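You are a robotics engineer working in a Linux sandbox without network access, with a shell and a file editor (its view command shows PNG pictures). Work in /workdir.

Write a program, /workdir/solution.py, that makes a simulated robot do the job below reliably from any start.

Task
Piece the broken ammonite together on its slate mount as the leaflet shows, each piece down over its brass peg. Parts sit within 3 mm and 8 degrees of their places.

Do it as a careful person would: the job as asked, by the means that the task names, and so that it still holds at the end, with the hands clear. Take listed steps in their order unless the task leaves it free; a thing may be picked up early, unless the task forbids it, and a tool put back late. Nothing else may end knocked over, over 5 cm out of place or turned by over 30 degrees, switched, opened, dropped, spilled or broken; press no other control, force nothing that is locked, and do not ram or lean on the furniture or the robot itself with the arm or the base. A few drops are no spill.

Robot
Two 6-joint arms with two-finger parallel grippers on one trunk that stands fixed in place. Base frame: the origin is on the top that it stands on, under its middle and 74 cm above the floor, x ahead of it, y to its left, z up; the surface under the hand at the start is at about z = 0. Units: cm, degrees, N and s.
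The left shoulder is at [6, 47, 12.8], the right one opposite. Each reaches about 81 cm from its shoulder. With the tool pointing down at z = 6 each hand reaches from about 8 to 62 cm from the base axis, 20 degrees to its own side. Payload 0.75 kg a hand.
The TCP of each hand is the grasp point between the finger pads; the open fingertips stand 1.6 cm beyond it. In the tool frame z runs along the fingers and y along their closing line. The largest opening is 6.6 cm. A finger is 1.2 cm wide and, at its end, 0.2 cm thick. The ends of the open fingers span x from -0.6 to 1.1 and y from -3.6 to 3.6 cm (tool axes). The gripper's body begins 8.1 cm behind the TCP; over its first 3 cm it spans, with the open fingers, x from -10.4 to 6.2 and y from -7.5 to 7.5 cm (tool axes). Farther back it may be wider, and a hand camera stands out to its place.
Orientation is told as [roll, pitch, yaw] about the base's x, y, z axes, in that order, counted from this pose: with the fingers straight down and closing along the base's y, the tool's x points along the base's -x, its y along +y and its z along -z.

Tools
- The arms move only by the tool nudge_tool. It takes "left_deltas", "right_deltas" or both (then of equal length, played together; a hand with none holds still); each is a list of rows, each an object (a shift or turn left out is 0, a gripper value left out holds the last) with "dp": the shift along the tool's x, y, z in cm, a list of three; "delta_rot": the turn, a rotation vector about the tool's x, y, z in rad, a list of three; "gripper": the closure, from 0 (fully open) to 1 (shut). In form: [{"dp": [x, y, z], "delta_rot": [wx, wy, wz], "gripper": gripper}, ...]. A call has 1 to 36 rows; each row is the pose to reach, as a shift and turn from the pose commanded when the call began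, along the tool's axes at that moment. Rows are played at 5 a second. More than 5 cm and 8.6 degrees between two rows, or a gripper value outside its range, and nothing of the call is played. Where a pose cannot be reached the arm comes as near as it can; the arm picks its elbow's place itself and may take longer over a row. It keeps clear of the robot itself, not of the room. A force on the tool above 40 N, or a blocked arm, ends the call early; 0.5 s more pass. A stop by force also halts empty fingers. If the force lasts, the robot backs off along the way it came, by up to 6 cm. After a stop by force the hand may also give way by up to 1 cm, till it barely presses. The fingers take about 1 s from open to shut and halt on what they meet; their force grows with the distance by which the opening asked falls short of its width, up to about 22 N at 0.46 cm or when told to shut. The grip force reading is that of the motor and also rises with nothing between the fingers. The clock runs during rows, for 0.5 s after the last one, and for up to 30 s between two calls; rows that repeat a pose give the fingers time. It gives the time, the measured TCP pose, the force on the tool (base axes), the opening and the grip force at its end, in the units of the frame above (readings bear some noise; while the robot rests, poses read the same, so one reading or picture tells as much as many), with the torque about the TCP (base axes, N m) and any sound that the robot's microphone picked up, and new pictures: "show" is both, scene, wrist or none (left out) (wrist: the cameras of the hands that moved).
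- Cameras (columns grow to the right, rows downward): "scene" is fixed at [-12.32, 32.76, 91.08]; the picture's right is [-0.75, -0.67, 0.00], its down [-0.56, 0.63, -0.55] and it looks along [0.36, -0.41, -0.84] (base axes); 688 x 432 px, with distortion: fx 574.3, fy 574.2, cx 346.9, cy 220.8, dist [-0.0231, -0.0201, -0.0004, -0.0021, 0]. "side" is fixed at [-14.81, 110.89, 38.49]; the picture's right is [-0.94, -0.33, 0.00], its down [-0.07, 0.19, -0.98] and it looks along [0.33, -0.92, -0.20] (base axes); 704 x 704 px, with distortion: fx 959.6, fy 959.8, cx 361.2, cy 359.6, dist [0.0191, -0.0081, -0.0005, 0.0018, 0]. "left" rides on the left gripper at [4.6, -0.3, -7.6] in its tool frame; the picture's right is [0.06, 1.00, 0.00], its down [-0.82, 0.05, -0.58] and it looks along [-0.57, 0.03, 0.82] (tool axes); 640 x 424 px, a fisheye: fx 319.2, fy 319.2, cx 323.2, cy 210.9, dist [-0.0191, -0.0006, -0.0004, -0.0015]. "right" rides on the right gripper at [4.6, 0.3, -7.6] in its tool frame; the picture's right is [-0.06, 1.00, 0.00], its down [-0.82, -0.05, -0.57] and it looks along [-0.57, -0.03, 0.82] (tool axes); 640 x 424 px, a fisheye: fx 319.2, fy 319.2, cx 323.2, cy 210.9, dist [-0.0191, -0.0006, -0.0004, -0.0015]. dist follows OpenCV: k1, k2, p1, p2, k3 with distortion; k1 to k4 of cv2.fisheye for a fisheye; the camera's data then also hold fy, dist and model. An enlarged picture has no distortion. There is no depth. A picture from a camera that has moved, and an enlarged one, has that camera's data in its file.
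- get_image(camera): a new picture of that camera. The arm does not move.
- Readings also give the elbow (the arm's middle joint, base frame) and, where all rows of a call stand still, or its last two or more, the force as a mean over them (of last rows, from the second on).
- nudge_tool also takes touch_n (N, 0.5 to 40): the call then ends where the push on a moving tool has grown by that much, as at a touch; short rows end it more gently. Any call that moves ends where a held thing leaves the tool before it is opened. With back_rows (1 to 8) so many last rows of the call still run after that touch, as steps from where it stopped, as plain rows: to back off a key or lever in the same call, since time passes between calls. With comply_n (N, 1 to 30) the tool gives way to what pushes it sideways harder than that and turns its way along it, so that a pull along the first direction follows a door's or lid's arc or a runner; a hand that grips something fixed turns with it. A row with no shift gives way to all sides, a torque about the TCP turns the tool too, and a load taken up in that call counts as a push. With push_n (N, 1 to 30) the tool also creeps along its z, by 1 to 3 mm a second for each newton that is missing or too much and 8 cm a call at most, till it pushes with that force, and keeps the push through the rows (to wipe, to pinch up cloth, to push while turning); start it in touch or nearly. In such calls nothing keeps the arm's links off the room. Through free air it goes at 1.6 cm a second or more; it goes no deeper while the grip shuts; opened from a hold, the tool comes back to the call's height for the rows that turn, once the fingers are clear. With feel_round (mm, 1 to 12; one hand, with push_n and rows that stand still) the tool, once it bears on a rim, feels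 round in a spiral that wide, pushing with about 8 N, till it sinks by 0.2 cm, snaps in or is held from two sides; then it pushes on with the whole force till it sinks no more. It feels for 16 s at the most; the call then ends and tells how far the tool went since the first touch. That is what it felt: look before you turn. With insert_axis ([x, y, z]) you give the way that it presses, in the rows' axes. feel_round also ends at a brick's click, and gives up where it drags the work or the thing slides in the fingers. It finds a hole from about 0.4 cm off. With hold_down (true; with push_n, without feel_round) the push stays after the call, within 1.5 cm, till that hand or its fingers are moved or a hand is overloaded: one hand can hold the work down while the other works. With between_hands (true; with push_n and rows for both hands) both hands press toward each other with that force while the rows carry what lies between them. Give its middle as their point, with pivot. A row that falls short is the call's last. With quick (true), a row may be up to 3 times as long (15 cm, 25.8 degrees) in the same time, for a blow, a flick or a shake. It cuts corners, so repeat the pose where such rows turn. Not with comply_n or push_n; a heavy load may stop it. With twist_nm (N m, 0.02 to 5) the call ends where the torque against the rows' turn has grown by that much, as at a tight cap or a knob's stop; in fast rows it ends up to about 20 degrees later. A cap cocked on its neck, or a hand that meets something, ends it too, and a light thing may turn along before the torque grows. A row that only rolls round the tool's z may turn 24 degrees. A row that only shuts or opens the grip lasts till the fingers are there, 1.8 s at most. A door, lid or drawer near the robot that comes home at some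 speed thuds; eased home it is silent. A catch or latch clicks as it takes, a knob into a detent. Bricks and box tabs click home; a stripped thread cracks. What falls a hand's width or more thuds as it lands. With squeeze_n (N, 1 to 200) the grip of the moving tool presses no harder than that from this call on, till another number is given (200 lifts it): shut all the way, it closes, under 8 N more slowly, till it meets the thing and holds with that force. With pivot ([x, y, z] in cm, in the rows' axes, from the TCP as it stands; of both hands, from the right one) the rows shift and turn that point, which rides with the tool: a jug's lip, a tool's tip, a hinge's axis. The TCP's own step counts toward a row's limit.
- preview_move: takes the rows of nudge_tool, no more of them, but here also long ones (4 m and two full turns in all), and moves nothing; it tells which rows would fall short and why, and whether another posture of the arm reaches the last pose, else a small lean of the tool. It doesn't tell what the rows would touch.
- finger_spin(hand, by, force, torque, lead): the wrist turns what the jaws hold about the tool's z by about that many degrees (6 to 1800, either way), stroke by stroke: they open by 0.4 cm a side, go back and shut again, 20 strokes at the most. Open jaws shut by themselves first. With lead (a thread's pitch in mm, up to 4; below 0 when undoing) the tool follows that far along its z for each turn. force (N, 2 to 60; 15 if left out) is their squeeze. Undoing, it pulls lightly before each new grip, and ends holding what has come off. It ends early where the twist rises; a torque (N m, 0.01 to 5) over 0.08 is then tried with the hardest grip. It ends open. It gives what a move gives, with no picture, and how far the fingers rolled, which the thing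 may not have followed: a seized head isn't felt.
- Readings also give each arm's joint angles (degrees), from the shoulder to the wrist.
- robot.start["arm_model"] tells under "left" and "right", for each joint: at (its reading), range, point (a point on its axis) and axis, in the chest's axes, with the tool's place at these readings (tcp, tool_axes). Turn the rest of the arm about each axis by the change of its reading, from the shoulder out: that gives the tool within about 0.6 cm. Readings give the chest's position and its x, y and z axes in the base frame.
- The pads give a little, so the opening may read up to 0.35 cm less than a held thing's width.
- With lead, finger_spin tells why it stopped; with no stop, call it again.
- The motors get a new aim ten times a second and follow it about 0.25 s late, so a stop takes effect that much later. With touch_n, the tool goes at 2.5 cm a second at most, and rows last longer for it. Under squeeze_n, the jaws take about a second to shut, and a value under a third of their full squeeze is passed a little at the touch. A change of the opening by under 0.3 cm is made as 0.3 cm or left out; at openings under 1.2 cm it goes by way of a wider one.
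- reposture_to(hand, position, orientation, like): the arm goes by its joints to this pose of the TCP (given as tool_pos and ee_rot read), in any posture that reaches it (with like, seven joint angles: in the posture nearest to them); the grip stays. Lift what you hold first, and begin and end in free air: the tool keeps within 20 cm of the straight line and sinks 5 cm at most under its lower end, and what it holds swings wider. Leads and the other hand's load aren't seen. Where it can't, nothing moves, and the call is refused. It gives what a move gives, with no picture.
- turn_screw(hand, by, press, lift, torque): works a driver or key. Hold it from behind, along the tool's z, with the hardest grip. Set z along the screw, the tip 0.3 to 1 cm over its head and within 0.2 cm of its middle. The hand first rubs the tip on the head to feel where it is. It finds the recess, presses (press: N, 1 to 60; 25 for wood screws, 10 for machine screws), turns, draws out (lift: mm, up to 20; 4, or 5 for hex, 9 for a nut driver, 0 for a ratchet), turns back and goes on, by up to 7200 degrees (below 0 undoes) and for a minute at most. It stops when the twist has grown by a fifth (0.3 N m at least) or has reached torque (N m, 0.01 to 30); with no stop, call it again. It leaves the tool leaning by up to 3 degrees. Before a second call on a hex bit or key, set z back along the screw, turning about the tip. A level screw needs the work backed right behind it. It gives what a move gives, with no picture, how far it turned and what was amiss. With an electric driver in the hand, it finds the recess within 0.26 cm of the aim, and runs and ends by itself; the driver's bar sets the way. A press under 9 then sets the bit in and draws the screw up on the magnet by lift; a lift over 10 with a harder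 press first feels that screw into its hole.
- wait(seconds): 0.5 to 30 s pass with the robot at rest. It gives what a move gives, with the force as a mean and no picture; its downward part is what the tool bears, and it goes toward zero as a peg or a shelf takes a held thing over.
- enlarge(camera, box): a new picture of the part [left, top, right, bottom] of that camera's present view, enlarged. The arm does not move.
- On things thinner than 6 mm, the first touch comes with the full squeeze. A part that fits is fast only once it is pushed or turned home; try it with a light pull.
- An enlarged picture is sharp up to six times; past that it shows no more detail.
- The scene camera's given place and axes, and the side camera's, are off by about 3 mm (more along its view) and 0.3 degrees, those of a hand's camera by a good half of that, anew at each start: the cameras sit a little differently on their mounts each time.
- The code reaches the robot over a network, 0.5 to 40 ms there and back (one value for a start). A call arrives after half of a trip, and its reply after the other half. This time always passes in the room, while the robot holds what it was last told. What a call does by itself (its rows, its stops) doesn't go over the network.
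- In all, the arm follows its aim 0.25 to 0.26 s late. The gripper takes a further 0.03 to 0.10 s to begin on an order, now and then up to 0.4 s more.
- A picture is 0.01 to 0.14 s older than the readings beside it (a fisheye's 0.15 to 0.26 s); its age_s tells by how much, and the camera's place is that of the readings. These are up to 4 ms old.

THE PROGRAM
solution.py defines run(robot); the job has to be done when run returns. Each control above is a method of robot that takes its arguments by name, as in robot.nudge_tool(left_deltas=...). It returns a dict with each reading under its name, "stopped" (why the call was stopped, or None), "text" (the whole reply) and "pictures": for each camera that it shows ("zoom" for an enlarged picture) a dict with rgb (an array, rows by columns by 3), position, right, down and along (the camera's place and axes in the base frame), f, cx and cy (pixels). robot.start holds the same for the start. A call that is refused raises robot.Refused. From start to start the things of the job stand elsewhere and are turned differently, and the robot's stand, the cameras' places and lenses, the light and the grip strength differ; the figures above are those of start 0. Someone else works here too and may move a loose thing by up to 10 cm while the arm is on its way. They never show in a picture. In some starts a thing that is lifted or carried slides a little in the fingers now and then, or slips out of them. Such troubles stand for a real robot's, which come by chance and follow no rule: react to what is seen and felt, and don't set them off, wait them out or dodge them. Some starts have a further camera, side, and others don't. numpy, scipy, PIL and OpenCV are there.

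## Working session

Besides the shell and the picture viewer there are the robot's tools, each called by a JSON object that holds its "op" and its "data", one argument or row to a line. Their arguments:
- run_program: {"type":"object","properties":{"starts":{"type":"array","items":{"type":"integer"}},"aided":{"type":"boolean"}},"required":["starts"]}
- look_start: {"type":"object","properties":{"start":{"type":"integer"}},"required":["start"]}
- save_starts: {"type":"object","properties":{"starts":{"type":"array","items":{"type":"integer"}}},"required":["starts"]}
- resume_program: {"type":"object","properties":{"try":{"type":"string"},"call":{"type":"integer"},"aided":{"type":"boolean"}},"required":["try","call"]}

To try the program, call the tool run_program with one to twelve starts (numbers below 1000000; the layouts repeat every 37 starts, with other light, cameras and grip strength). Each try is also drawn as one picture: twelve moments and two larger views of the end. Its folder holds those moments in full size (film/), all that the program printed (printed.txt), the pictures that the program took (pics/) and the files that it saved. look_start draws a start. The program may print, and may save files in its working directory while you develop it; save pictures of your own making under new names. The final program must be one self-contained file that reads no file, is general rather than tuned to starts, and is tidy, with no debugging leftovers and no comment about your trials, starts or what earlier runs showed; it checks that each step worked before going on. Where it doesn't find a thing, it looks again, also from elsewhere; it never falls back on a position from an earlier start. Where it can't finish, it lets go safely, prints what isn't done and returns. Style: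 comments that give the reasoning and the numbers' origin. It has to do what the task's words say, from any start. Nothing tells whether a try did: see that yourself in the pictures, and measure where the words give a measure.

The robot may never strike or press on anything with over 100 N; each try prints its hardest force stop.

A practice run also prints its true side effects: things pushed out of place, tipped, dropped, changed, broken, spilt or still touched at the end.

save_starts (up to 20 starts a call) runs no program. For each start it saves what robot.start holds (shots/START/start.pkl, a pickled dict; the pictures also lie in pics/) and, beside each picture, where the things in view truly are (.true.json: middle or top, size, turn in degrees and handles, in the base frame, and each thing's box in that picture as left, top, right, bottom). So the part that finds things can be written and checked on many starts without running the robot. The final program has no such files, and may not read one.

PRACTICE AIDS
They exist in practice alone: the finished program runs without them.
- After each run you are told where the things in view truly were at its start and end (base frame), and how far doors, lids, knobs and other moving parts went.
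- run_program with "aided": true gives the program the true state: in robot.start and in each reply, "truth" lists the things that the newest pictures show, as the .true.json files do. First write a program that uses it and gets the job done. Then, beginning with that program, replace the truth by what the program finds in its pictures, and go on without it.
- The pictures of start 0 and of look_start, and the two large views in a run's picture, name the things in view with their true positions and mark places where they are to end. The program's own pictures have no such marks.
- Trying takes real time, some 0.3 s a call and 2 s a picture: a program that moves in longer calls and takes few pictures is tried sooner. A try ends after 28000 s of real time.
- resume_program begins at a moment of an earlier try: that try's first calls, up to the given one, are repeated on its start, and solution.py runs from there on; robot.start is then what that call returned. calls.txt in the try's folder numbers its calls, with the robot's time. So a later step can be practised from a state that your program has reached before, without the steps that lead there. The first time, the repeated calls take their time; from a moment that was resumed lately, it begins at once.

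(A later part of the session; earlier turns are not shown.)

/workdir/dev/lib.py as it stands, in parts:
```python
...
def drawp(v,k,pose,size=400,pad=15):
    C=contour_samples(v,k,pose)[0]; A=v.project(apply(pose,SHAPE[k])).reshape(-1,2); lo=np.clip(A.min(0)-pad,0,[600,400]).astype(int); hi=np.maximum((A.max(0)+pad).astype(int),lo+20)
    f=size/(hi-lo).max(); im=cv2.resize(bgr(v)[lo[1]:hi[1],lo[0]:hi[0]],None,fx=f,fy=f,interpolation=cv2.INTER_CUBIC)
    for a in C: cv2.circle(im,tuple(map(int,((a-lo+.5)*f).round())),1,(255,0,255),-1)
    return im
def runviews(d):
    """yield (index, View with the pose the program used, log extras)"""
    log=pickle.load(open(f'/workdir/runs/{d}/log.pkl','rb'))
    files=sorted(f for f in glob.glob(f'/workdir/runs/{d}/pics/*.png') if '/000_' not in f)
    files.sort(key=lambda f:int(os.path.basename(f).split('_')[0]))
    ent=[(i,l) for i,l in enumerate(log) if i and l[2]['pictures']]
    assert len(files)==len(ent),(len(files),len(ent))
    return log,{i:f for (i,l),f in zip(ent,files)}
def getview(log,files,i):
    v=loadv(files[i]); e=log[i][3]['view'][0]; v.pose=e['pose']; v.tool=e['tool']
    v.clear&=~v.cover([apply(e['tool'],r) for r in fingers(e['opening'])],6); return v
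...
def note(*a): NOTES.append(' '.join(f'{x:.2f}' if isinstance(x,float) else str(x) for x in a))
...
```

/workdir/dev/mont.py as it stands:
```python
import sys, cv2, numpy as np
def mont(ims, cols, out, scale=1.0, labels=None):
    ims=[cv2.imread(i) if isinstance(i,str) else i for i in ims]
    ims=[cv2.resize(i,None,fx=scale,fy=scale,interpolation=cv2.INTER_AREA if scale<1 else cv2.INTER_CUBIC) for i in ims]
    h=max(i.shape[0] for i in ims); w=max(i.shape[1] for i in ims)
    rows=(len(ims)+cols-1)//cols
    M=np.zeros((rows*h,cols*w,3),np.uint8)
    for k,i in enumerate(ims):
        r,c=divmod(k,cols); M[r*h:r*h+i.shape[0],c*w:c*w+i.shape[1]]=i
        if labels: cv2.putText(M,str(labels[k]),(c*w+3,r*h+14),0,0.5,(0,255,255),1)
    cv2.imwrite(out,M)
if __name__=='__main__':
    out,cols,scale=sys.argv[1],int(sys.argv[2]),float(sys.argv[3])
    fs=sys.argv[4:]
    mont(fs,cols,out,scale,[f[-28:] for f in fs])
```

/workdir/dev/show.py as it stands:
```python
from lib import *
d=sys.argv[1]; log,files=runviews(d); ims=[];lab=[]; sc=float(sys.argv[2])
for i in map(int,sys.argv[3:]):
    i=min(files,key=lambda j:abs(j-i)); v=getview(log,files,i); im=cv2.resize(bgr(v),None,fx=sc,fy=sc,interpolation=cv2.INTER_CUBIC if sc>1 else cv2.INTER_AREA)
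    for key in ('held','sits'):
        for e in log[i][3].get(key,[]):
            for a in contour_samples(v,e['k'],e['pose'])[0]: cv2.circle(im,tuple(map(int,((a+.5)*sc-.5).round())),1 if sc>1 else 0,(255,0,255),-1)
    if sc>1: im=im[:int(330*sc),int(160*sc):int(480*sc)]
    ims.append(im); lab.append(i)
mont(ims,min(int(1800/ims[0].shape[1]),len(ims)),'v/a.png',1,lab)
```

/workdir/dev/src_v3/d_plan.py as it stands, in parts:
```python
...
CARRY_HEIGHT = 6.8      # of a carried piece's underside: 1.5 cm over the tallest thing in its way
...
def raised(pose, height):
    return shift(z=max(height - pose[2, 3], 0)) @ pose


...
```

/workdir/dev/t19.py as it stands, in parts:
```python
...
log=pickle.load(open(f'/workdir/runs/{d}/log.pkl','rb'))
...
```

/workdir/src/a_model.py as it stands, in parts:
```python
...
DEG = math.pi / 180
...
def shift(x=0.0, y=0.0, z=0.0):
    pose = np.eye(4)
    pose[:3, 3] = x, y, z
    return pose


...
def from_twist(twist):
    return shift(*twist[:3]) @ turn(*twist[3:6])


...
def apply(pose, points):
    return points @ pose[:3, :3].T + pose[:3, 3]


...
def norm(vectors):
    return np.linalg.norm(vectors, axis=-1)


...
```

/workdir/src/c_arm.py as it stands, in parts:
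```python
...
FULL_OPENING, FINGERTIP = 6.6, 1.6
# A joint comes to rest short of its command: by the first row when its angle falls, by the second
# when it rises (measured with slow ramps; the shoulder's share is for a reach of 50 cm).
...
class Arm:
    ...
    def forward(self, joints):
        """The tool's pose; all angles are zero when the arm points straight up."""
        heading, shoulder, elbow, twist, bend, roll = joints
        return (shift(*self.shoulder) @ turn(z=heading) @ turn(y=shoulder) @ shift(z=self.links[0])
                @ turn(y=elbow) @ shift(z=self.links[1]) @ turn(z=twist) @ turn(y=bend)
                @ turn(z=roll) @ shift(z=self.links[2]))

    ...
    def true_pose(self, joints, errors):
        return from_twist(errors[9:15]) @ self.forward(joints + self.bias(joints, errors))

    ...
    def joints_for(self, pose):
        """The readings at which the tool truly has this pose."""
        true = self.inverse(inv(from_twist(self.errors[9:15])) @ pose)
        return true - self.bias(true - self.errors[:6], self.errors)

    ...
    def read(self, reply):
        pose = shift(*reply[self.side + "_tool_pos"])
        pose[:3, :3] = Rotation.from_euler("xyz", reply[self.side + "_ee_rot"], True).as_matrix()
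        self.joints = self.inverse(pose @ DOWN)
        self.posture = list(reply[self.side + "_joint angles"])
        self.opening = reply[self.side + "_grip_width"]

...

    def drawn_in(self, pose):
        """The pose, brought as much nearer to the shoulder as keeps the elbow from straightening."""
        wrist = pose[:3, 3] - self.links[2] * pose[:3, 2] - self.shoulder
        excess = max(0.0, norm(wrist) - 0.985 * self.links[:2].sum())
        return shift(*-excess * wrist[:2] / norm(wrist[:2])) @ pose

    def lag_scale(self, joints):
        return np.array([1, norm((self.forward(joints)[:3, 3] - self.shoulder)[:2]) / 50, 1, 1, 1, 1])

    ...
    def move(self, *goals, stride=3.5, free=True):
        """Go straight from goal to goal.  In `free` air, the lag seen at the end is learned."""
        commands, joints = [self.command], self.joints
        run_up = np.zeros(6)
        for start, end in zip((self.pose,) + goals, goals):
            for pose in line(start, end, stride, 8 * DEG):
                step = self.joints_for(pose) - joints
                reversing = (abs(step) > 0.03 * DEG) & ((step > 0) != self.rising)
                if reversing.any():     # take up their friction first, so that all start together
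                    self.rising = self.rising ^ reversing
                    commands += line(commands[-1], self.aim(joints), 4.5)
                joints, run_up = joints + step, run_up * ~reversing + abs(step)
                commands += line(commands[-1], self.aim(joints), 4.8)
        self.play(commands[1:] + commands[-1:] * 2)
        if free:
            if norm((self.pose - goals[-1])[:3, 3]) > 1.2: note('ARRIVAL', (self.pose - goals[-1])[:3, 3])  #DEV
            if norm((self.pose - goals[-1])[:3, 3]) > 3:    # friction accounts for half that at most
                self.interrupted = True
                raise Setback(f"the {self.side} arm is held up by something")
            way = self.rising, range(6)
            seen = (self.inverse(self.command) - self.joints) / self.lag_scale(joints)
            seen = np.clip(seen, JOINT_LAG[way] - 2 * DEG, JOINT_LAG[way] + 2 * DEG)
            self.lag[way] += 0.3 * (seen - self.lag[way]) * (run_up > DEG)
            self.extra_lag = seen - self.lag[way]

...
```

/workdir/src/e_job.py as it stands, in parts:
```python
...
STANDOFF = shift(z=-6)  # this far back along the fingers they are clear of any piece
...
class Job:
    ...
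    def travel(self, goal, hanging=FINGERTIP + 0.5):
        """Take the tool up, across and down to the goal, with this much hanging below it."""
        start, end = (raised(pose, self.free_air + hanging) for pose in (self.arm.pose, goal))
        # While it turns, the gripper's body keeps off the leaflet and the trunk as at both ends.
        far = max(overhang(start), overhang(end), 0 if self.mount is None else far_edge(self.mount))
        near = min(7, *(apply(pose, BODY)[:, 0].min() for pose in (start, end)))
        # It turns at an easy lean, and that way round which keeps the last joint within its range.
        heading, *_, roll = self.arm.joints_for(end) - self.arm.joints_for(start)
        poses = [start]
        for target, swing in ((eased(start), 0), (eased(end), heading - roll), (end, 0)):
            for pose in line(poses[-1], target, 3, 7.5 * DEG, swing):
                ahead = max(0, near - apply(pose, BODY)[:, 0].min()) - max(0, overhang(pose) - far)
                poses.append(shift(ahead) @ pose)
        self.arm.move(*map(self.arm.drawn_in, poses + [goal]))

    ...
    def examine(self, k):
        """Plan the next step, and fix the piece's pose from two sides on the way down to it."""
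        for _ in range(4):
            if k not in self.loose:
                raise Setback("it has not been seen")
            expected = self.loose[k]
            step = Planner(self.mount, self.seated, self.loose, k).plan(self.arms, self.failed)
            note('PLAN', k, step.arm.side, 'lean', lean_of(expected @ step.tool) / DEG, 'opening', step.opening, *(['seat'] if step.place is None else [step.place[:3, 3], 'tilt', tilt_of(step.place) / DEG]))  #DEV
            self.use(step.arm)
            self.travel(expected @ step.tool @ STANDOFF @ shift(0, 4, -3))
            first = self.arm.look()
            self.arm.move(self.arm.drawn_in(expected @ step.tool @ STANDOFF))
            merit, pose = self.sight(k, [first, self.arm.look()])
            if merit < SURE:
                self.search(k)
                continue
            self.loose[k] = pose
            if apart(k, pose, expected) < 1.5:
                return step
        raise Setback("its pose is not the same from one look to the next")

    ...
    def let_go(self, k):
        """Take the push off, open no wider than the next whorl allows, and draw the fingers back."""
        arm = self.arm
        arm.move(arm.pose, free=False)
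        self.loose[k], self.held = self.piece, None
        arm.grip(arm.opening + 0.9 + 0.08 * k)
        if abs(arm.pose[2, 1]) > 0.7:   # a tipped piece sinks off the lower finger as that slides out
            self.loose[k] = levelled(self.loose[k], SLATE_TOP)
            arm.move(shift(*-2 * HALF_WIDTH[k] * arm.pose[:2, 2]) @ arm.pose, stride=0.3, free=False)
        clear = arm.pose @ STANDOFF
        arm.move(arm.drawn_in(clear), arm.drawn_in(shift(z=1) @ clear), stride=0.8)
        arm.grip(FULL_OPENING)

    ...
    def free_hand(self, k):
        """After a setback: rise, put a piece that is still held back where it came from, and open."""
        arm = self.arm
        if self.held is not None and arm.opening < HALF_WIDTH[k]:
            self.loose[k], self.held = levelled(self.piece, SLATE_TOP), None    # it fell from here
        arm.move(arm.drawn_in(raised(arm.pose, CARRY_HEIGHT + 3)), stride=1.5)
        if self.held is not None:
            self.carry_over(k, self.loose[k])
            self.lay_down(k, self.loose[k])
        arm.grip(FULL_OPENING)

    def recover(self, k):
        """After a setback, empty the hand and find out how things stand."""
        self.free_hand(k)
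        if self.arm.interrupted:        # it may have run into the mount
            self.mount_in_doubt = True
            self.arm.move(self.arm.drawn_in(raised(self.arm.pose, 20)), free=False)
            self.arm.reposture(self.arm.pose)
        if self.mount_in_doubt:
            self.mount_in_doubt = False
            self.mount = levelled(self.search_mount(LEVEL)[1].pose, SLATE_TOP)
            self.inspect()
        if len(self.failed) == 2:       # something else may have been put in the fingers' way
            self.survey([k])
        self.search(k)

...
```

```bash
cd /workdir; python - <<'E'
p='src/c_arm.py'; s=open(p).read()
def rep(a,b):
    global s
    assert s.count(a)==1,(a,s.count(a))
    s=s.replace(a,b)
a=s.index("    def drawn_in("); b=s.index("    def lag_scale")
s=s[:a]+'''    def joints_toward(self, pose, before):
        """The joints for a pose on the way.  The tool stays as much nearer to the shoulder as keeps
        the elbow from straightening, and turns only as far as keeps the wrist off its stops."""
        pose = pose.copy()
        shoulder = apply(from_twist(self.errors[9:15]), self.shoulder)
        for _ in range(4):
            wrist = pose[:3, 3] - self.links[2] * pose[:3, 2] - shoulder
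            excess = max(0.0, norm(wrist) - 0.99 * self.links[:2].sum())
            joints = self.joints_for(shift(*-excess * wrist[:2] / norm(wrist[:2])) @ pose)
            joints[5] = before[5] + math.remainder(joints[5] - before[5], 2 * math.pi)
            if (abs(joints) <= JOINT_STOPS).all():
                break
            joints = np.clip(joints, -JOINT_STOPS, JOINT_STOPS)
            pose[:3, :3] = self.true_pose(joints, self.errors)[:3, :3]
        return joints

'''+s[b:]
rep("step = self.joints_for(pose) - joints","step = self.joints_toward(pose, joints) - joints")
rep('''            if norm((self.pose - goals[-1])[:3, 3]) > 1.2: note('ARRIVAL', (self.pose - goals[-1])[:3, 3])  #DEV
            if norm((self.pose - goals[-1])[:3, 3]) > 3:    # friction accounts for half that at most
''','''            miss = norm((self.forward(self.joints) - self.forward(joints))[:3, 3])
            if miss > 1.2: note('ARRIVAL', miss)  #DEV
            if miss > 3:    # friction accounts for half of that at the most
''')
rep('''# A joint comes to rest''','''JOINT_STOPS = np.array([172, 79, 163, 172, 123, 172]) * DEG     # their ranges, less 3 degrees
# A joint comes to rest''')
open(p,'w').write(s)
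p='src/e_job.py'; s=open(p).read()
rep("self.arm.move(*map(self.arm.drawn_in, poses + [goal]))","self.arm.move(*poses, goal)")
rep("self.arm.move(self.arm.drawn_in(expected @ step.tool @ STANDOFF))","self.arm.move(expected @ step.tool @ STANDOFF)")
rep("arm.move(arm.drawn_in(clear), arm.drawn_in(shift(z=1) @ clear), stride=0.8)","arm.move(clear, shift(z=1) @ clear, stride=0.8)")
rep("arm.move(arm.drawn_in(raised(arm.pose, CARRY_HEIGHT + 3)), stride=1.5)","arm.move(raised(arm.pose, CARRY_HEIGHT + 3), stride=1.5, free=False)")
rep("self.arm.move(self.arm.drawn_in(raised(self.arm.pose, 20)), free=False)","self.arm.move(raised(self.arm.pose, 20), free=False)")
open(p,'w').write(s)
E
grep -n drawn_in src/*
grep -h ARRIVAL runs/013*/notes.txt; grep -n "sight 5\|survey\|SETBACK" runs/013_start133/notes.txt | cut -c1-250 | head -40;  grep "sight\|on top\|PLAN\|SETBACK\|grasp" runs/013_start134/notes.txt | cut -c1-150 | head -70
```

```text
[242] ARRIVAL [-0.42  0.29 -1.35]
[244] ARRIVAL [-0.24  0.32  1.37]
[143] ARRIVAL [-0.33  0.36 -1.12]
[152] ARRIVAL [-0.15  0.14 -1.68]
[163] ARRIVAL [-0.12  0.11 -2.  ]
[194] ARRIVAL [-0.14  0.44 -1.4 ]
[203] ARRIVAL [-0.08  0.09 -1.68]
[403] ARRIVAL [0.11 0.   1.52]
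[405] ARRIVAL [-0.38  0.66 -1.31]
[435] ARRIVAL [ 0.37 -0.96 -1.11]
[437] ARRIVAL [-0.   -0.78  1.94]
[440] ARRIVAL [ 0.12 -0.74  2.8 ]
[446] ARRIVAL [ 0.77 -1.98  0.61]
[448] ARRIVAL [-0.05 -0.15  1.19]
[450] ARRIVAL [-0.16 -0.15 -1.32]
[452] ARRIVAL [ 0.08 -0.21  1.47]
[461] ARRIVAL [-0.53  0.44 -1.19]
3:[38] survey right 1 2:[ 26.78 -33.81   0.79] 3:[ 35.55 -29.76   1.53] 6:[ 23.71 -20.01   0.13] 8:[ 36.13 -33.7    1.06]
4:[40] survey right 3 0:[ 35.71 -29.55   1.44] 2:[ 26.77 -33.89   0.77] 4:[ 44.09 -20.39   1.06] 6:[ 23.71 -20.01   0.13] 8:[ 36.13 -33.7    1.06]
5:[42] survey right 3 0:[ 35.71 -29.55   1.44] 2:[ 26.77 -33.89   0.77] 4:[ 44.23 -20.48   0.96] 6:[ 23.71 -20.01   0.13] 8:[ 36.35 -33.77   1.1 ]
6:[44] survey right 3 0:[ 35.71 -29.55   1.44] 1:[ 35.81 -37.3    1.26] 2:[ 26.77 -33.89   0.77] 4:[ 44.23 -20.48   0.96] 6:[ 23.71 -20.01   0.13] 8:[ 36.35 -33.77   1.1 ]
7:[46] survey right 3 0:[ 35.71 -29.55   1.44] 1:[ 35.81 -37.3    1.26] 2:[ 26.76 -34.01   0.87] 4:[ 44.23 -20.48   0.96] 6:[ 23.47 -19.31  -0.39] 8:[ 36.35 -33.77   1.1 ]
8:[49] survey left 6 0:[34.78 22.77  0.76] 1:[26.42 33.87  0.85] 2:[ 26.76 -34.01   0.87] 3:[41.36 21.17  0.81] 4:[ 44.23 -20.48   0.96] 6:[26.28 23.33  1.16] 8:[ 36.35 -33.77   1.1 ]
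9:[51] survey left 8 0:[34.78 22.77  0.76] 1:[26.48 33.83  0.98] 2:[ 26.76 -34.01   0.87] 3:[41.36 21.17  0.81] 4:[ 44.23 -20.48   0.96] 6:[26.37 23.35  1.17] 7:[43.52 31.12  1.14] 8:[ 36.35 -33.77   1.1 ]
10:[53] survey left 8 0:[34.66 22.51  0.13] 1:[26.48 33.83  0.98] 2:[ 26.76 -34.01   0.87] 3:[41.25 21.22  0.9 ] 4:[ 44.23 -20.48   0.96] 6:[26.37 23.35  1.17] 7:[43.59 31.09  1.21] 8:[ 36.35 -33.77   1.1 ]
11:[55] survey left 8 0:[34.66 22.51  0.13] 1:[26.48 33.83  0.98] 2:[ 26.76 -34.01   0.87] 3:[41.25 21.22  0.9 ] 4:[ 44.23 -20.48   0.96] 6:[26.37 23.35  1.17] 7:[43.59 31.09  1.21] 8:[ 36.35 -33.77   1.1 ]
12:[57] survey left 8 0:[34.66 22.51  0.13] 1:[26.48 33.83  0.98] 2:[ 26.76 -34.01   0.87] 3:[41.25 21.22  0.9 ] 4:[ 44.23 -20.48   0.96] 6:[26.37 23.35  1.17] 7:[43.46 31.2   1.2 ] 8:[ 36.35 -33.77   1.1 ]
13:[59] survey left 8 0:[34.66 22.51  0.13] 1:[26.48 33.83  0.98] 2:[ 26.76 -34.01   0.87] 3:[41.25 21.22  0.9 ] 4:[ 44.23 -20.48   0.96] 6:[26.37 23.35  1.17] 7:[43.46 31.2   1.2 ] 8:[ 36.35 -33.77   1.1 ]
14:[61] survey left 8 0:[34.66 22.51  0.13] 1:[26.48 33.83  0.98] 2:[ 26.76 -34.01   0.87] 3:[41.25 21.22  0.9 ] 4:[ 44.23 -20.48   0.96] 6:[26.37 23.35  1.17] 7:[43.46 31.2   1.2 ] 8:[ 36.35 -33.77   1.1 ]
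15:[63] survey left 8 0:[34.66 22.51  0.13] 1:[26.48 33.83  0.98] 2:[ 26.76 -34.01   0.87] 3:[41.25 21.22  0.9 ] 4:[ 44.23 -20.48   0.96] 6:[26.37 23.35  1.17] 7:[43.46 31.2   1.2 ] 8:[ 36.35 -33.77   1.1 ]
16:[65] survey left 8 0:[34.66 22.51  0.13] 1:[26.48 33.83  0.98] 2:[ 26.76 -34.01   0.87] 3:[41.25 21.22  0.9 ] 4:[ 44.23 -20.48   0.96] 6:[26.37 23.35  1.17] 7:[43.46 31.2   1.2 ] 8:[ 36.35 -33.77   1.1 ]
17:[67] survey left 8 0:[34.82 22.63  1.06] 1:[26.48 33.83  0.98] 2:[ 26.76 -34.01   0.87] 3:[41.25 21.22  0.9 ] 4:[ 44.23 -20.48   0.96] 6:[26.37 23.35  1.17] 7:[43.46 31.2   1.2 ] 8:[ 36.35 -33.77   1.1 ]
18:[69] survey left 8 0:[34.82 22.63  1.06] 1:[26.48 33.83  0.98] 2:[ 26.76 -34.01   0.87] 3:[41.25 21.22  0.9 ] 4:[ 44.23 -20.48   0.96] 6:[26.37 23.35  1.17] 7:[43.46 31.2   1.2 ] 8:[ 36.35 -33.77   1.1 ]
19:[71] survey left 8 0:[34.82 22.63  1.06] 1:[26.48 33.83  0.98] 2:[ 26.76 -34.01   0.87] 3:[41.25 21.22  0.9 ] 4:[ 44.23 -20.48   0.96] 6:[26.37 23.35  1.17] 7:[43.46 31.2   1.2 ] 8:[ 36.35 -33.77   1.1 ]
20:[74] survey right 8 0:[34.82 22.63  1.06] 1:[26.48 33.83  0.98] 2:[ 26.76 -34.01   0.87] 3:[41.25 21.22  0.9 ] 4:[ 44.23 -20.48   0.96] 6:[26.37 23.35  1.17] 7:[43.46 31.2   1.2 ] 8:[ 36.35 -33.77   1.1 ]
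21:[76] survey right 8 0:[34.82 22.63  1.06] 1:[26.48 33.83  0.98] 2:[ 26.76 -34.01   0.87] 3:[41.25 21.22  0.9 ] 4:[ 44.23 -20.48   0.96] 6:[26.37 23.35  1.17] 7:[43.46 31.2   1.2 ] 8:[ 36.35 -33.77   1.1 ]
22:[78] survey right 8 0:[34.82 22.63  1.06] 1:[26.48 33.83  0.98] 2:[ 26.76 -34.01   0.87] 3:[41.25 21.22  0.9 ] 4:[ 44.23 -20.58   0.88] 6:[26.37 23.35  1.17] 7:[43.46 31.2   1.2 ] 8:[ 36.35 -33.77   1.1 ]
23:[80] survey right 8 0:[34.82 22.63  1.06] 1:[26.48 33.83  0.98] 2:[ 26.76 -34.01   0.87] 3:[41.25 21.22  0.9 ] 4:[ 44.23 -20.58   0.88] 6:[26.37 23.35  1.17] 7:[43.46 31.2   1.2 ] 8:[ 36.35 -33.77   1.1 ]
24:[82] survey right 8 0:[34.82 22.63  1.06] 1:[26.48 33.83  0.98] 2:[ 26.76 -34.01   0.87] 3:[41.25 21.22  0.9 ] 4:[ 44.23 -20.58   0.88] 6:[26.37 23.35  1.17] 7:[43.46 31.2   1.2 ] 8:[ 36.35 -33.77   1.1 ]
25:[84] survey right 8 0:[34.82 22.63  1.06] 1:[26.48 33.83  0.98] 2:[ 26.76 -34.01   0.87] 3:[41.25 21.22  0.9 ] 4:[ 44.23 -20.58   0.88] 6:[26.37 23.35  1.17] 7:[43.46 31.2   1.2 ] 8:[ 36.35 -33.77   1.1 ]
26:[86] survey right 8 0:[34.82 22.63  1.06] 1:[26.48 33.83  0.98] 2:[ 26.76 -34.01   0.87] 3:[41.25 21.22  0.9 ] 4:[ 44.23 -20.58   0.88] 6:[26.37 23.35  1.17] 7:[43.46 31.2   1.2 ] 8:[ 36.35 -33.77   1.1 ]
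112:[232] SETBACK piece 5 injected drop
138:[278] SETBACK piece 6 it has not been seen
139:[282] survey right 1 5:[ 35.92 -38.3    2.7 ] 8:[ 36.22 -33.68   1.02]
140:[284] survey right 1 5:[ 23.46 -20.05   1.39] 8:[ 36.22 -33.68   1.02]
141:[286] survey right 1 5:[ 23.46 -20.05   1.39] 8:[ 36.38 -33.77   1.08]
142:[288] survey right 1 5:[ 23.46 -20.05   1.39] 8:[ 36.38 -33.77   1.08]
143:[290] survey right 1 5:[ 23.46 -20.05   1.39] 8:[ 36.38 -33.77   1.08]
144:[293] survey left 2 5:[ 23.46 -20.05   1.39] 6:[26.29 23.36  1.18] 8:[ 36.38 -33.77   1.08]
145:[295] survey left 3 5:[ 23.46 -20.05   1.39] 6:[26.29 23.36  1.18] 7:[43.52 31.11  1.1 ] 8:[ 36.38 -33.77   1.08]
146:[297] survey left 3 5:[ 23.46 -20.05   1.39] 6:[26.29 23.36  1.18] 7:[43.52 31.11  1.1 ] 8:[ 36.38 -33.77   1.08]
147:[299] survey left 3 5:[ 23.46 -20.05   1.39] 6:[26.29 23.36  1.18] 7:[43.52 31.11  1.1 ] 8:[ 36.38 -33.77   1.08]
148:[301] survey left 3 5:[ 23.46 -20.05   1.39] 6:[26.29 23.36  1.18] 7:[43.52 31.11  1.1 ] 8:[ 36.38 -33.77   1.08]
149:[303] survey left 3 5:[ 23.46 -20.05   1.39] 6:[26.29 23.36  1.18] 7:[43.52 31.11  1.1 ] 8:[ 36.38 -33.77   1.08]
150:[305] survey left 3 5:[ 23.46 -20.05   1.39] 6:[26.29 23.36  1.18] 7:[43.52 31.11  1.1 ] 8:[ 36.38 -33.77   1.08]
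151:[307] survey left 3 5:[ 23.46 -20.05   1.39] 6:[26.29 23.36  1.18] 7:[43.52 31.11  1.1 ] 8:[ 36.38 -33.77   1.08]
152:[309] survey left 3 5:[ 23.46 -20.05   1.39] 6:[26.29 23.36  1.18] 7:[43.52 31.11  1.1 ] 8:[ 36.38 -33.77   1.08]
[55] PLAN 0 left lean 1.45 opening 4.12 seat
[59] sight 0 0.94 [32.19 28.84  0.9 ] tilt 0.01 roll 0.01 moved 0.16
[62] at grasp [-0.01 -0.04 -0.05] 4.11
[78] PLAN 1 left lean 1.22 opening 4.29 seat
[82] sight 1 1.00 [29.77 43.93  0.85] tilt 0.04 roll 0.01 moved 0.15
[85] at grasp [-0.03 -0.13  0.04] 4.29
[92] SETBACK piece 2 injected drop
[100] sight 1 0.91 [26.08 25.4   2.13] tilt 177.88 roll 178.51 moved 9.60
[100] PLAN 1 left lean 34.45 opening 3.09 [30.81  1.35  3.63] tilt 90.00
[105] sight 1 0.95 [26.07 25.33  2.21] tilt 176.74 roll 179.58 moved 0.20
[108] at grasp [ 0.14 -0.   -0.14] 2.81
[120] PLAN 1 right lean 39.49 opening 4.29 [33.78  1.38  1.6 ] tilt 0.00
[125] sight 1 0.93 [30.78  1.31  3.74] tilt 89.63 roll -89.12 moved 0.21
[128] at grasp [-0.08  0.07 -0.13] 4.29
[139] PLAN 1 left lean 0.37 opening 4.29 seat
[144] on top? 0.66 0.66 [34.21  1.01  2.21] 0.00
[144] sight 1 0.66 [34.2   1.04  2.23] tilt 0.01 roll 0.01 moved 0.94
[150] sight 1 0.94 [33.87  1.53  1.58] tilt 0.03 roll -0.02 moved 0.13
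[150] PLAN 1 left lean 0.03 opening 4.29 seat
[155] on top? 0.54 0.62 [33.95  1.45  1.67] 0.00
[155] sight 1 0.54 [34.15  0.92  2.52] tilt 11.14 roll 8.30 moved 1.47
[161] sight 1 0.92 [33.86  1.54  1.58] tilt 0.02 roll -0.01 moved 0.01
[161] PLAN 1 left lean 0.02 opening 4.29 seat
[166] on top? 0.67 0.65 [33.97  1.21  2.24] 0.00
[166] sight 1 0.67 [33.98  1.2   2.28] tilt 9.46 roll 1.70 moved 1.18
[172] sight 1 0.94 [33.86  1.52  1.61] tilt 0.02 roll -0.01 moved 0.03
[172] PLAN 1 left lean 0.02 opening 4.29 seat
[177] on top? 0.50 0.53 [33.82  1.56  1.8 ] 0.00
[177] sight 1 0.50 [33.94  0.96  2.64] tilt 17.36 roll 8.89 moved 1.72
[183] sight 1 0.96 [33.86  1.53  1.55] tilt 0.02 roll -0.01 moved 0.06
[183] SETBACK piece 2 its pose is not the same from one look to the next
[191] sight 1 0.91 [33.86  1.52  1.55] tilt 0.02 roll -0.01 moved 0.01
[191] PLAN 1 left lean 0.02 opening 4.29 seat
[195] on top? 0.66 0.63 [34.2   1.03  2.17] 0.00
[195] sight 1 0.66 [34.18  1.05  2.19] tilt 0.05 roll 0.02 moved 0.86
[201] sight 1 0.93 [33.86  1.51  1.54] tilt 0.02 roll -0.02 moved 0.03
[201] PLAN 1 left lean 0.02 opening 4.29 seat
[206] on top? 0.63 0.62 [33.95  1.48  1.65] 0.00
[206] sight 1 0.63 [33.93  1.5   1.64] tilt 0.05 roll 0.02 moved 0.13
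[209] at grasp [-0.03 -0.01  0.01] 4.29
[226] PLAN 2 right lean 22.22 opening 4.48 seat
[231] sight 2 0.98 [ 25.92 -23.98   0.79] tilt 0.04 roll -0.03 moved 0.15
[234] at grasp [ 0.13 -0.04 -0.05] 4.51
[255] PLAN 3 left lean 1.53 opening 4.70 seat
[261] sight 3 0.92 [40.72 29.32  0.81] tilt 0.07 roll -0.03 moved 0.32
[264] at grasp [ 0.06 -0.01  0.05] 4.70
[271] SETBACK piece 4 injected drop
[279] on top? 0.58 0.87 [34.81 11.91  3.05] 0.00
[279] sight 3 0.99 [34.81 11.91  3.05] tilt 4.58 roll -3.42 moved 1.69
[279] PLAN 3 left lean 4.58 opening 3.50 seat
[283] on top? 0.67 0.92 [34.85 11.94  3.16] 0.00
[283] sight 3 1.04 [34.85 11.94  3.16] tilt 5.82 roll -3.65 moved 0.20
[286] at grasp [0.   0.05 0.13] 3.48
[290] SETBACK piece 4 what the fingers hold does not look like it
[305] on top? 0.54 0.89 [34.7  11.53  2.98] 0.00
[305] sight 3 1.01 [34.7  11.53  2.98] tilt 3.87 roll -3.69 moved 1.37
[305] PLAN 3 left lean 5.65 opening 4.00 seat
[309] on top? 0.67 0.83 [34.67 11.58  2.99] 0.00
[309] sight 3 0.94 [34.67 11.58  2.99] tilt 3.24 roll -1.91 moved 0.13
[312] at grasp [-0.09  0.17  0.04] 4.00
[335] PLAN 4 right lean 3.32 opening 4.93 [31.8   1.26  1.6 ] tilt 0.00
[340] sight 4 0.94 [ 42.61 -10.72   0.95] tilt 0.08 roll 0.02 moved 0.68
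[343] at grasp [-0.01  0.02 -0.08] 4.88
[347] SETBACK piece 5 the right arm stopped: stopped in row 5 (right hand): the held thing left the tool; the commanded pose is now the measured one
[361] sight 4 0.95 [ 40.99 -11.73   0.79] tilt 0.01 roll 0.01 moved 2.88
[361] PLAN 4 right lean 0.01 opening 4.93 [31.85  1.19  1.6 ] tilt 0.00
[365] sight 4 0.97 [ 41.03 -11.73   0.9 ] tilt 0.06 roll 0.04 moved 0.12
[368] at grasp [-0.01  0.2   0.08] 4.88
[379] PLAN 4 left lean 0.14 opening 4.93 seat
[384] on top? 0.63 0.63 [32.22  0.65  2.42] 0.00
```

```bash
cd /workdir; grep -c ARRIVAL runs/013*/notes.txt; awk -F'[][]' '$2>395 && $2<470' runs/013_start134/notes.txt | grep -v survey | cut -c1-140; cd dev; cat t19.py; python show.py 013_start133 0.9 38 40 84; cp v/a.png v/b.png; python - <<'E'
from lib import *
d='013_start134'; log,files=runviews(d); P=log[150][3]['held'][0]['pose']; ims=[]; lab=[]
for i in (142,144,153,155,204,206,146,148,150):
    i=min(files,key=lambda j:abs(j-i)); v=getview(log,files,i); ims.append(drawp(v,1,P,350,30)); lab.append(i); print(i,log[i][3]['view'][0]['joints']/DEG,v.tool[:3,3])
mont(ims,5,'v/a.png',1,lab)
E
```

```text
runs/013_start131/notes.txt:0
runs/013_start132/notes.txt:0
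runs/013_start133/notes.txt:2
runs/013_start134/notes.txt:15
runs/013_start135/notes.txt:0
runs/013_start136/notes.txt:0
[401] sight 4 0.95 [31.78  1.32  1.61] tilt 0.02 roll -0.02 moved 0.02
[401] PLAN 4 left lean 0.02 opening 4.93 seat
[403] ARRIVAL [0.11 0.   1.52]
[405] ARRIVAL [-0.38  0.66 -1.31]
[406] on top? 0.63 0.63 [32.01  0.93  2.05] 0.00
[406] sight 4 0.63 [32.04  1.03  2.02] tilt 0.03 roll -0.01 moved 0.58
[409] at grasp [ 0.08  0.13 -0.1 ] 4.88
[411] in hand 2.92 [ 0.18 -0.11 -0.4  -0.13  0.22  1.52] 0.25 0.99
[413] in hand 2.89 [-0.04  0.02 -0.01 -0.03  0.04  0.04] 0.93 0.93
[416] in hand 2.89 [ 0.   -0.   -0.    0.02 -0.01  0.07] 0.98 0.98
[416] mount 118 119 [ 0.06 -0.   -0.03  0.11 -0.13  0.02]
[418] in hand 2.89 [-0.    0.    0.01  0.09  0.25  0.03] 0.96 0.96
[419] over [ 0.08 -0.02  0.81  0.22 -0.22 -0.2 ]
[420] over [ 0.05  0.06  0.84  0.15 -0.1  -0.2 ]
[421] over [ 0.04  0.06  0.87  0.15 -0.1  -0.2 ]
[422] down [-0.1  -0.05  0.07 -0.14  0.04 -0.15]
[423] in hand 2.89 [-0.01  0.    0.01  0.04  0.1  -0.  ] 0.96 0.96
[428] sits 4 [-0.14 -0.02  0.21  0.77  1.    0.51] 0.98
[428] PLAN 5 left lean 27.02 opening 5.20 seat
[433] sight 5 0.99 [ 19.22 -10.66   0.71] tilt 11.38 roll -6.58 moved 2.36
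[433] PLAN 5 left lean 16.35 opening 5.20 seat
[435] ARRIVAL [ 0.37 -0.96 -1.11]
[437] ARRIVAL [-0.   -0.78  1.94]
[438] sight 5 0.95 [ 19.15 -10.42   0.65] tilt 11.38 roll -8.35 moved 0.30
[440] ARRIVAL [ 0.12 -0.74  2.8 ]
[441] at grasp [-1.44  0.05 -3.48] 5.18
[441] SETBACK piece 6 the fingers did not get down beside it
[446] ARRIVAL [ 0.77 -1.98  0.61]
[448] ARRIVAL [-0.05 -0.15  1.19]
[449] sight 5 0.85 [ 19.29 -10.53   0.53] tilt 14.66 roll -10.64 moved 0.35
[449] PLAN 5 left lean 19.46 opening 5.20 seat
[450] ARRIVAL [-0.16 -0.15 -1.32]
[452] ARRIVAL [ 0.08 -0.21  1.47]
[453] sight 5 0.93 [ 19.26 -10.67   0.68] tilt 11.30 roll -6.75 moved 0.36
[456] at grasp [-0.04 -0.02 -0.02] 5.18
[458] in hand 3.15 [ 0.01 -0.05 -0.01 -0.1  -0.13 -2.86] 0.68 0.97
[460] in hand 3.15 [ 0.    0.   -0.   -0.04 -0.03 -0.03] 0.96 0.96
[461] ARRIVAL [-0.53  0.44 -1.19]
[462] in hand 3.15 [-0.    0.    0.   -0.08 -0.06 -0.08] 0.90 0.90
[462] mount 99 111 [-0.02  0.02 -0.01 -0.   -0.12  0.11]
[464] in hand 3.15 [-0.   -0.    0.   -0.07  0.04 -0.03] 0.96 0.96
[465] over [ 0.11  0.17  1.09  0.14  0.19 -0.32]
[466] over [ 0.11  0.05  0.95 -0.35  0.08 -0.67]
[467] over [ 0.07  0.07  0.91 -0.36  0.19 -0.76]
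[468] over [ 0.04 -0.07  0.85 -0.96  0.28 -1.19]
[469] down [-0.1   0.03  0.17 -0.89  0.38 -0.95]
from lib import *
d=sys.argv[1]; s=sys.argv[2]
log=pickle.load(open(f'/workdir/runs/{d}/log.pkl','rb'))
for i in range(int(sys.argv[3]),int(sys.argv[4])):
    n,kw,r,e=log[i]
    rows=kw.get(s+'_deltas') or []
    if n=='get_image': continue
    print(i,len(rows),r.get('time_s'),r.get(s+'_tool_pos'),r.get(s+'_ee_rot'),r.get(s+'_grip_width'),r.get(s+'_wrist_force'),r.get(s+'_joint angles'))
    t=[l for l in r['text'].split('\n') if not l.startswith(('left_','right_','time','chest','truth'))]
    if len(sys.argv)>5: print('     ',str(t)[:400])
142 [-61.73  69.2    5.07   3.09 107.33 121.7 ] [33.16 -2.05 11.79]
144 [-59.53  53.79  40.7    2.94  88.6  123.99] [33.2   1.9   8.55]
153 [-61.46  68.76   7.52   2.89 105.76 122.14] [33.35 -1.98 11.  ]
155 [-59.36  54.54  38.85   3.19  90.85 124.76] [33.34  2.15  8.81]
204 [-61.41  70.58   3.98   2.83 107.51 122.45] [33.42 -2.05 10.95]
206 [-59.36  53.01  39.27   3.13  90.66 124.66] [33.32  2.13 10.03]
146 [-54.31  40.72  42.99   1.9   86.11 119.2 ] [36.81  4.66 19.69]
148 [-58.97  27.65  67.4    2.8   75.89   4.3 ] [30.2   7.43 17.61]
150 [ -64.1    41.1    45.15    3.65   84.97 -110.82] [29.49  0.24 18.13]
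```

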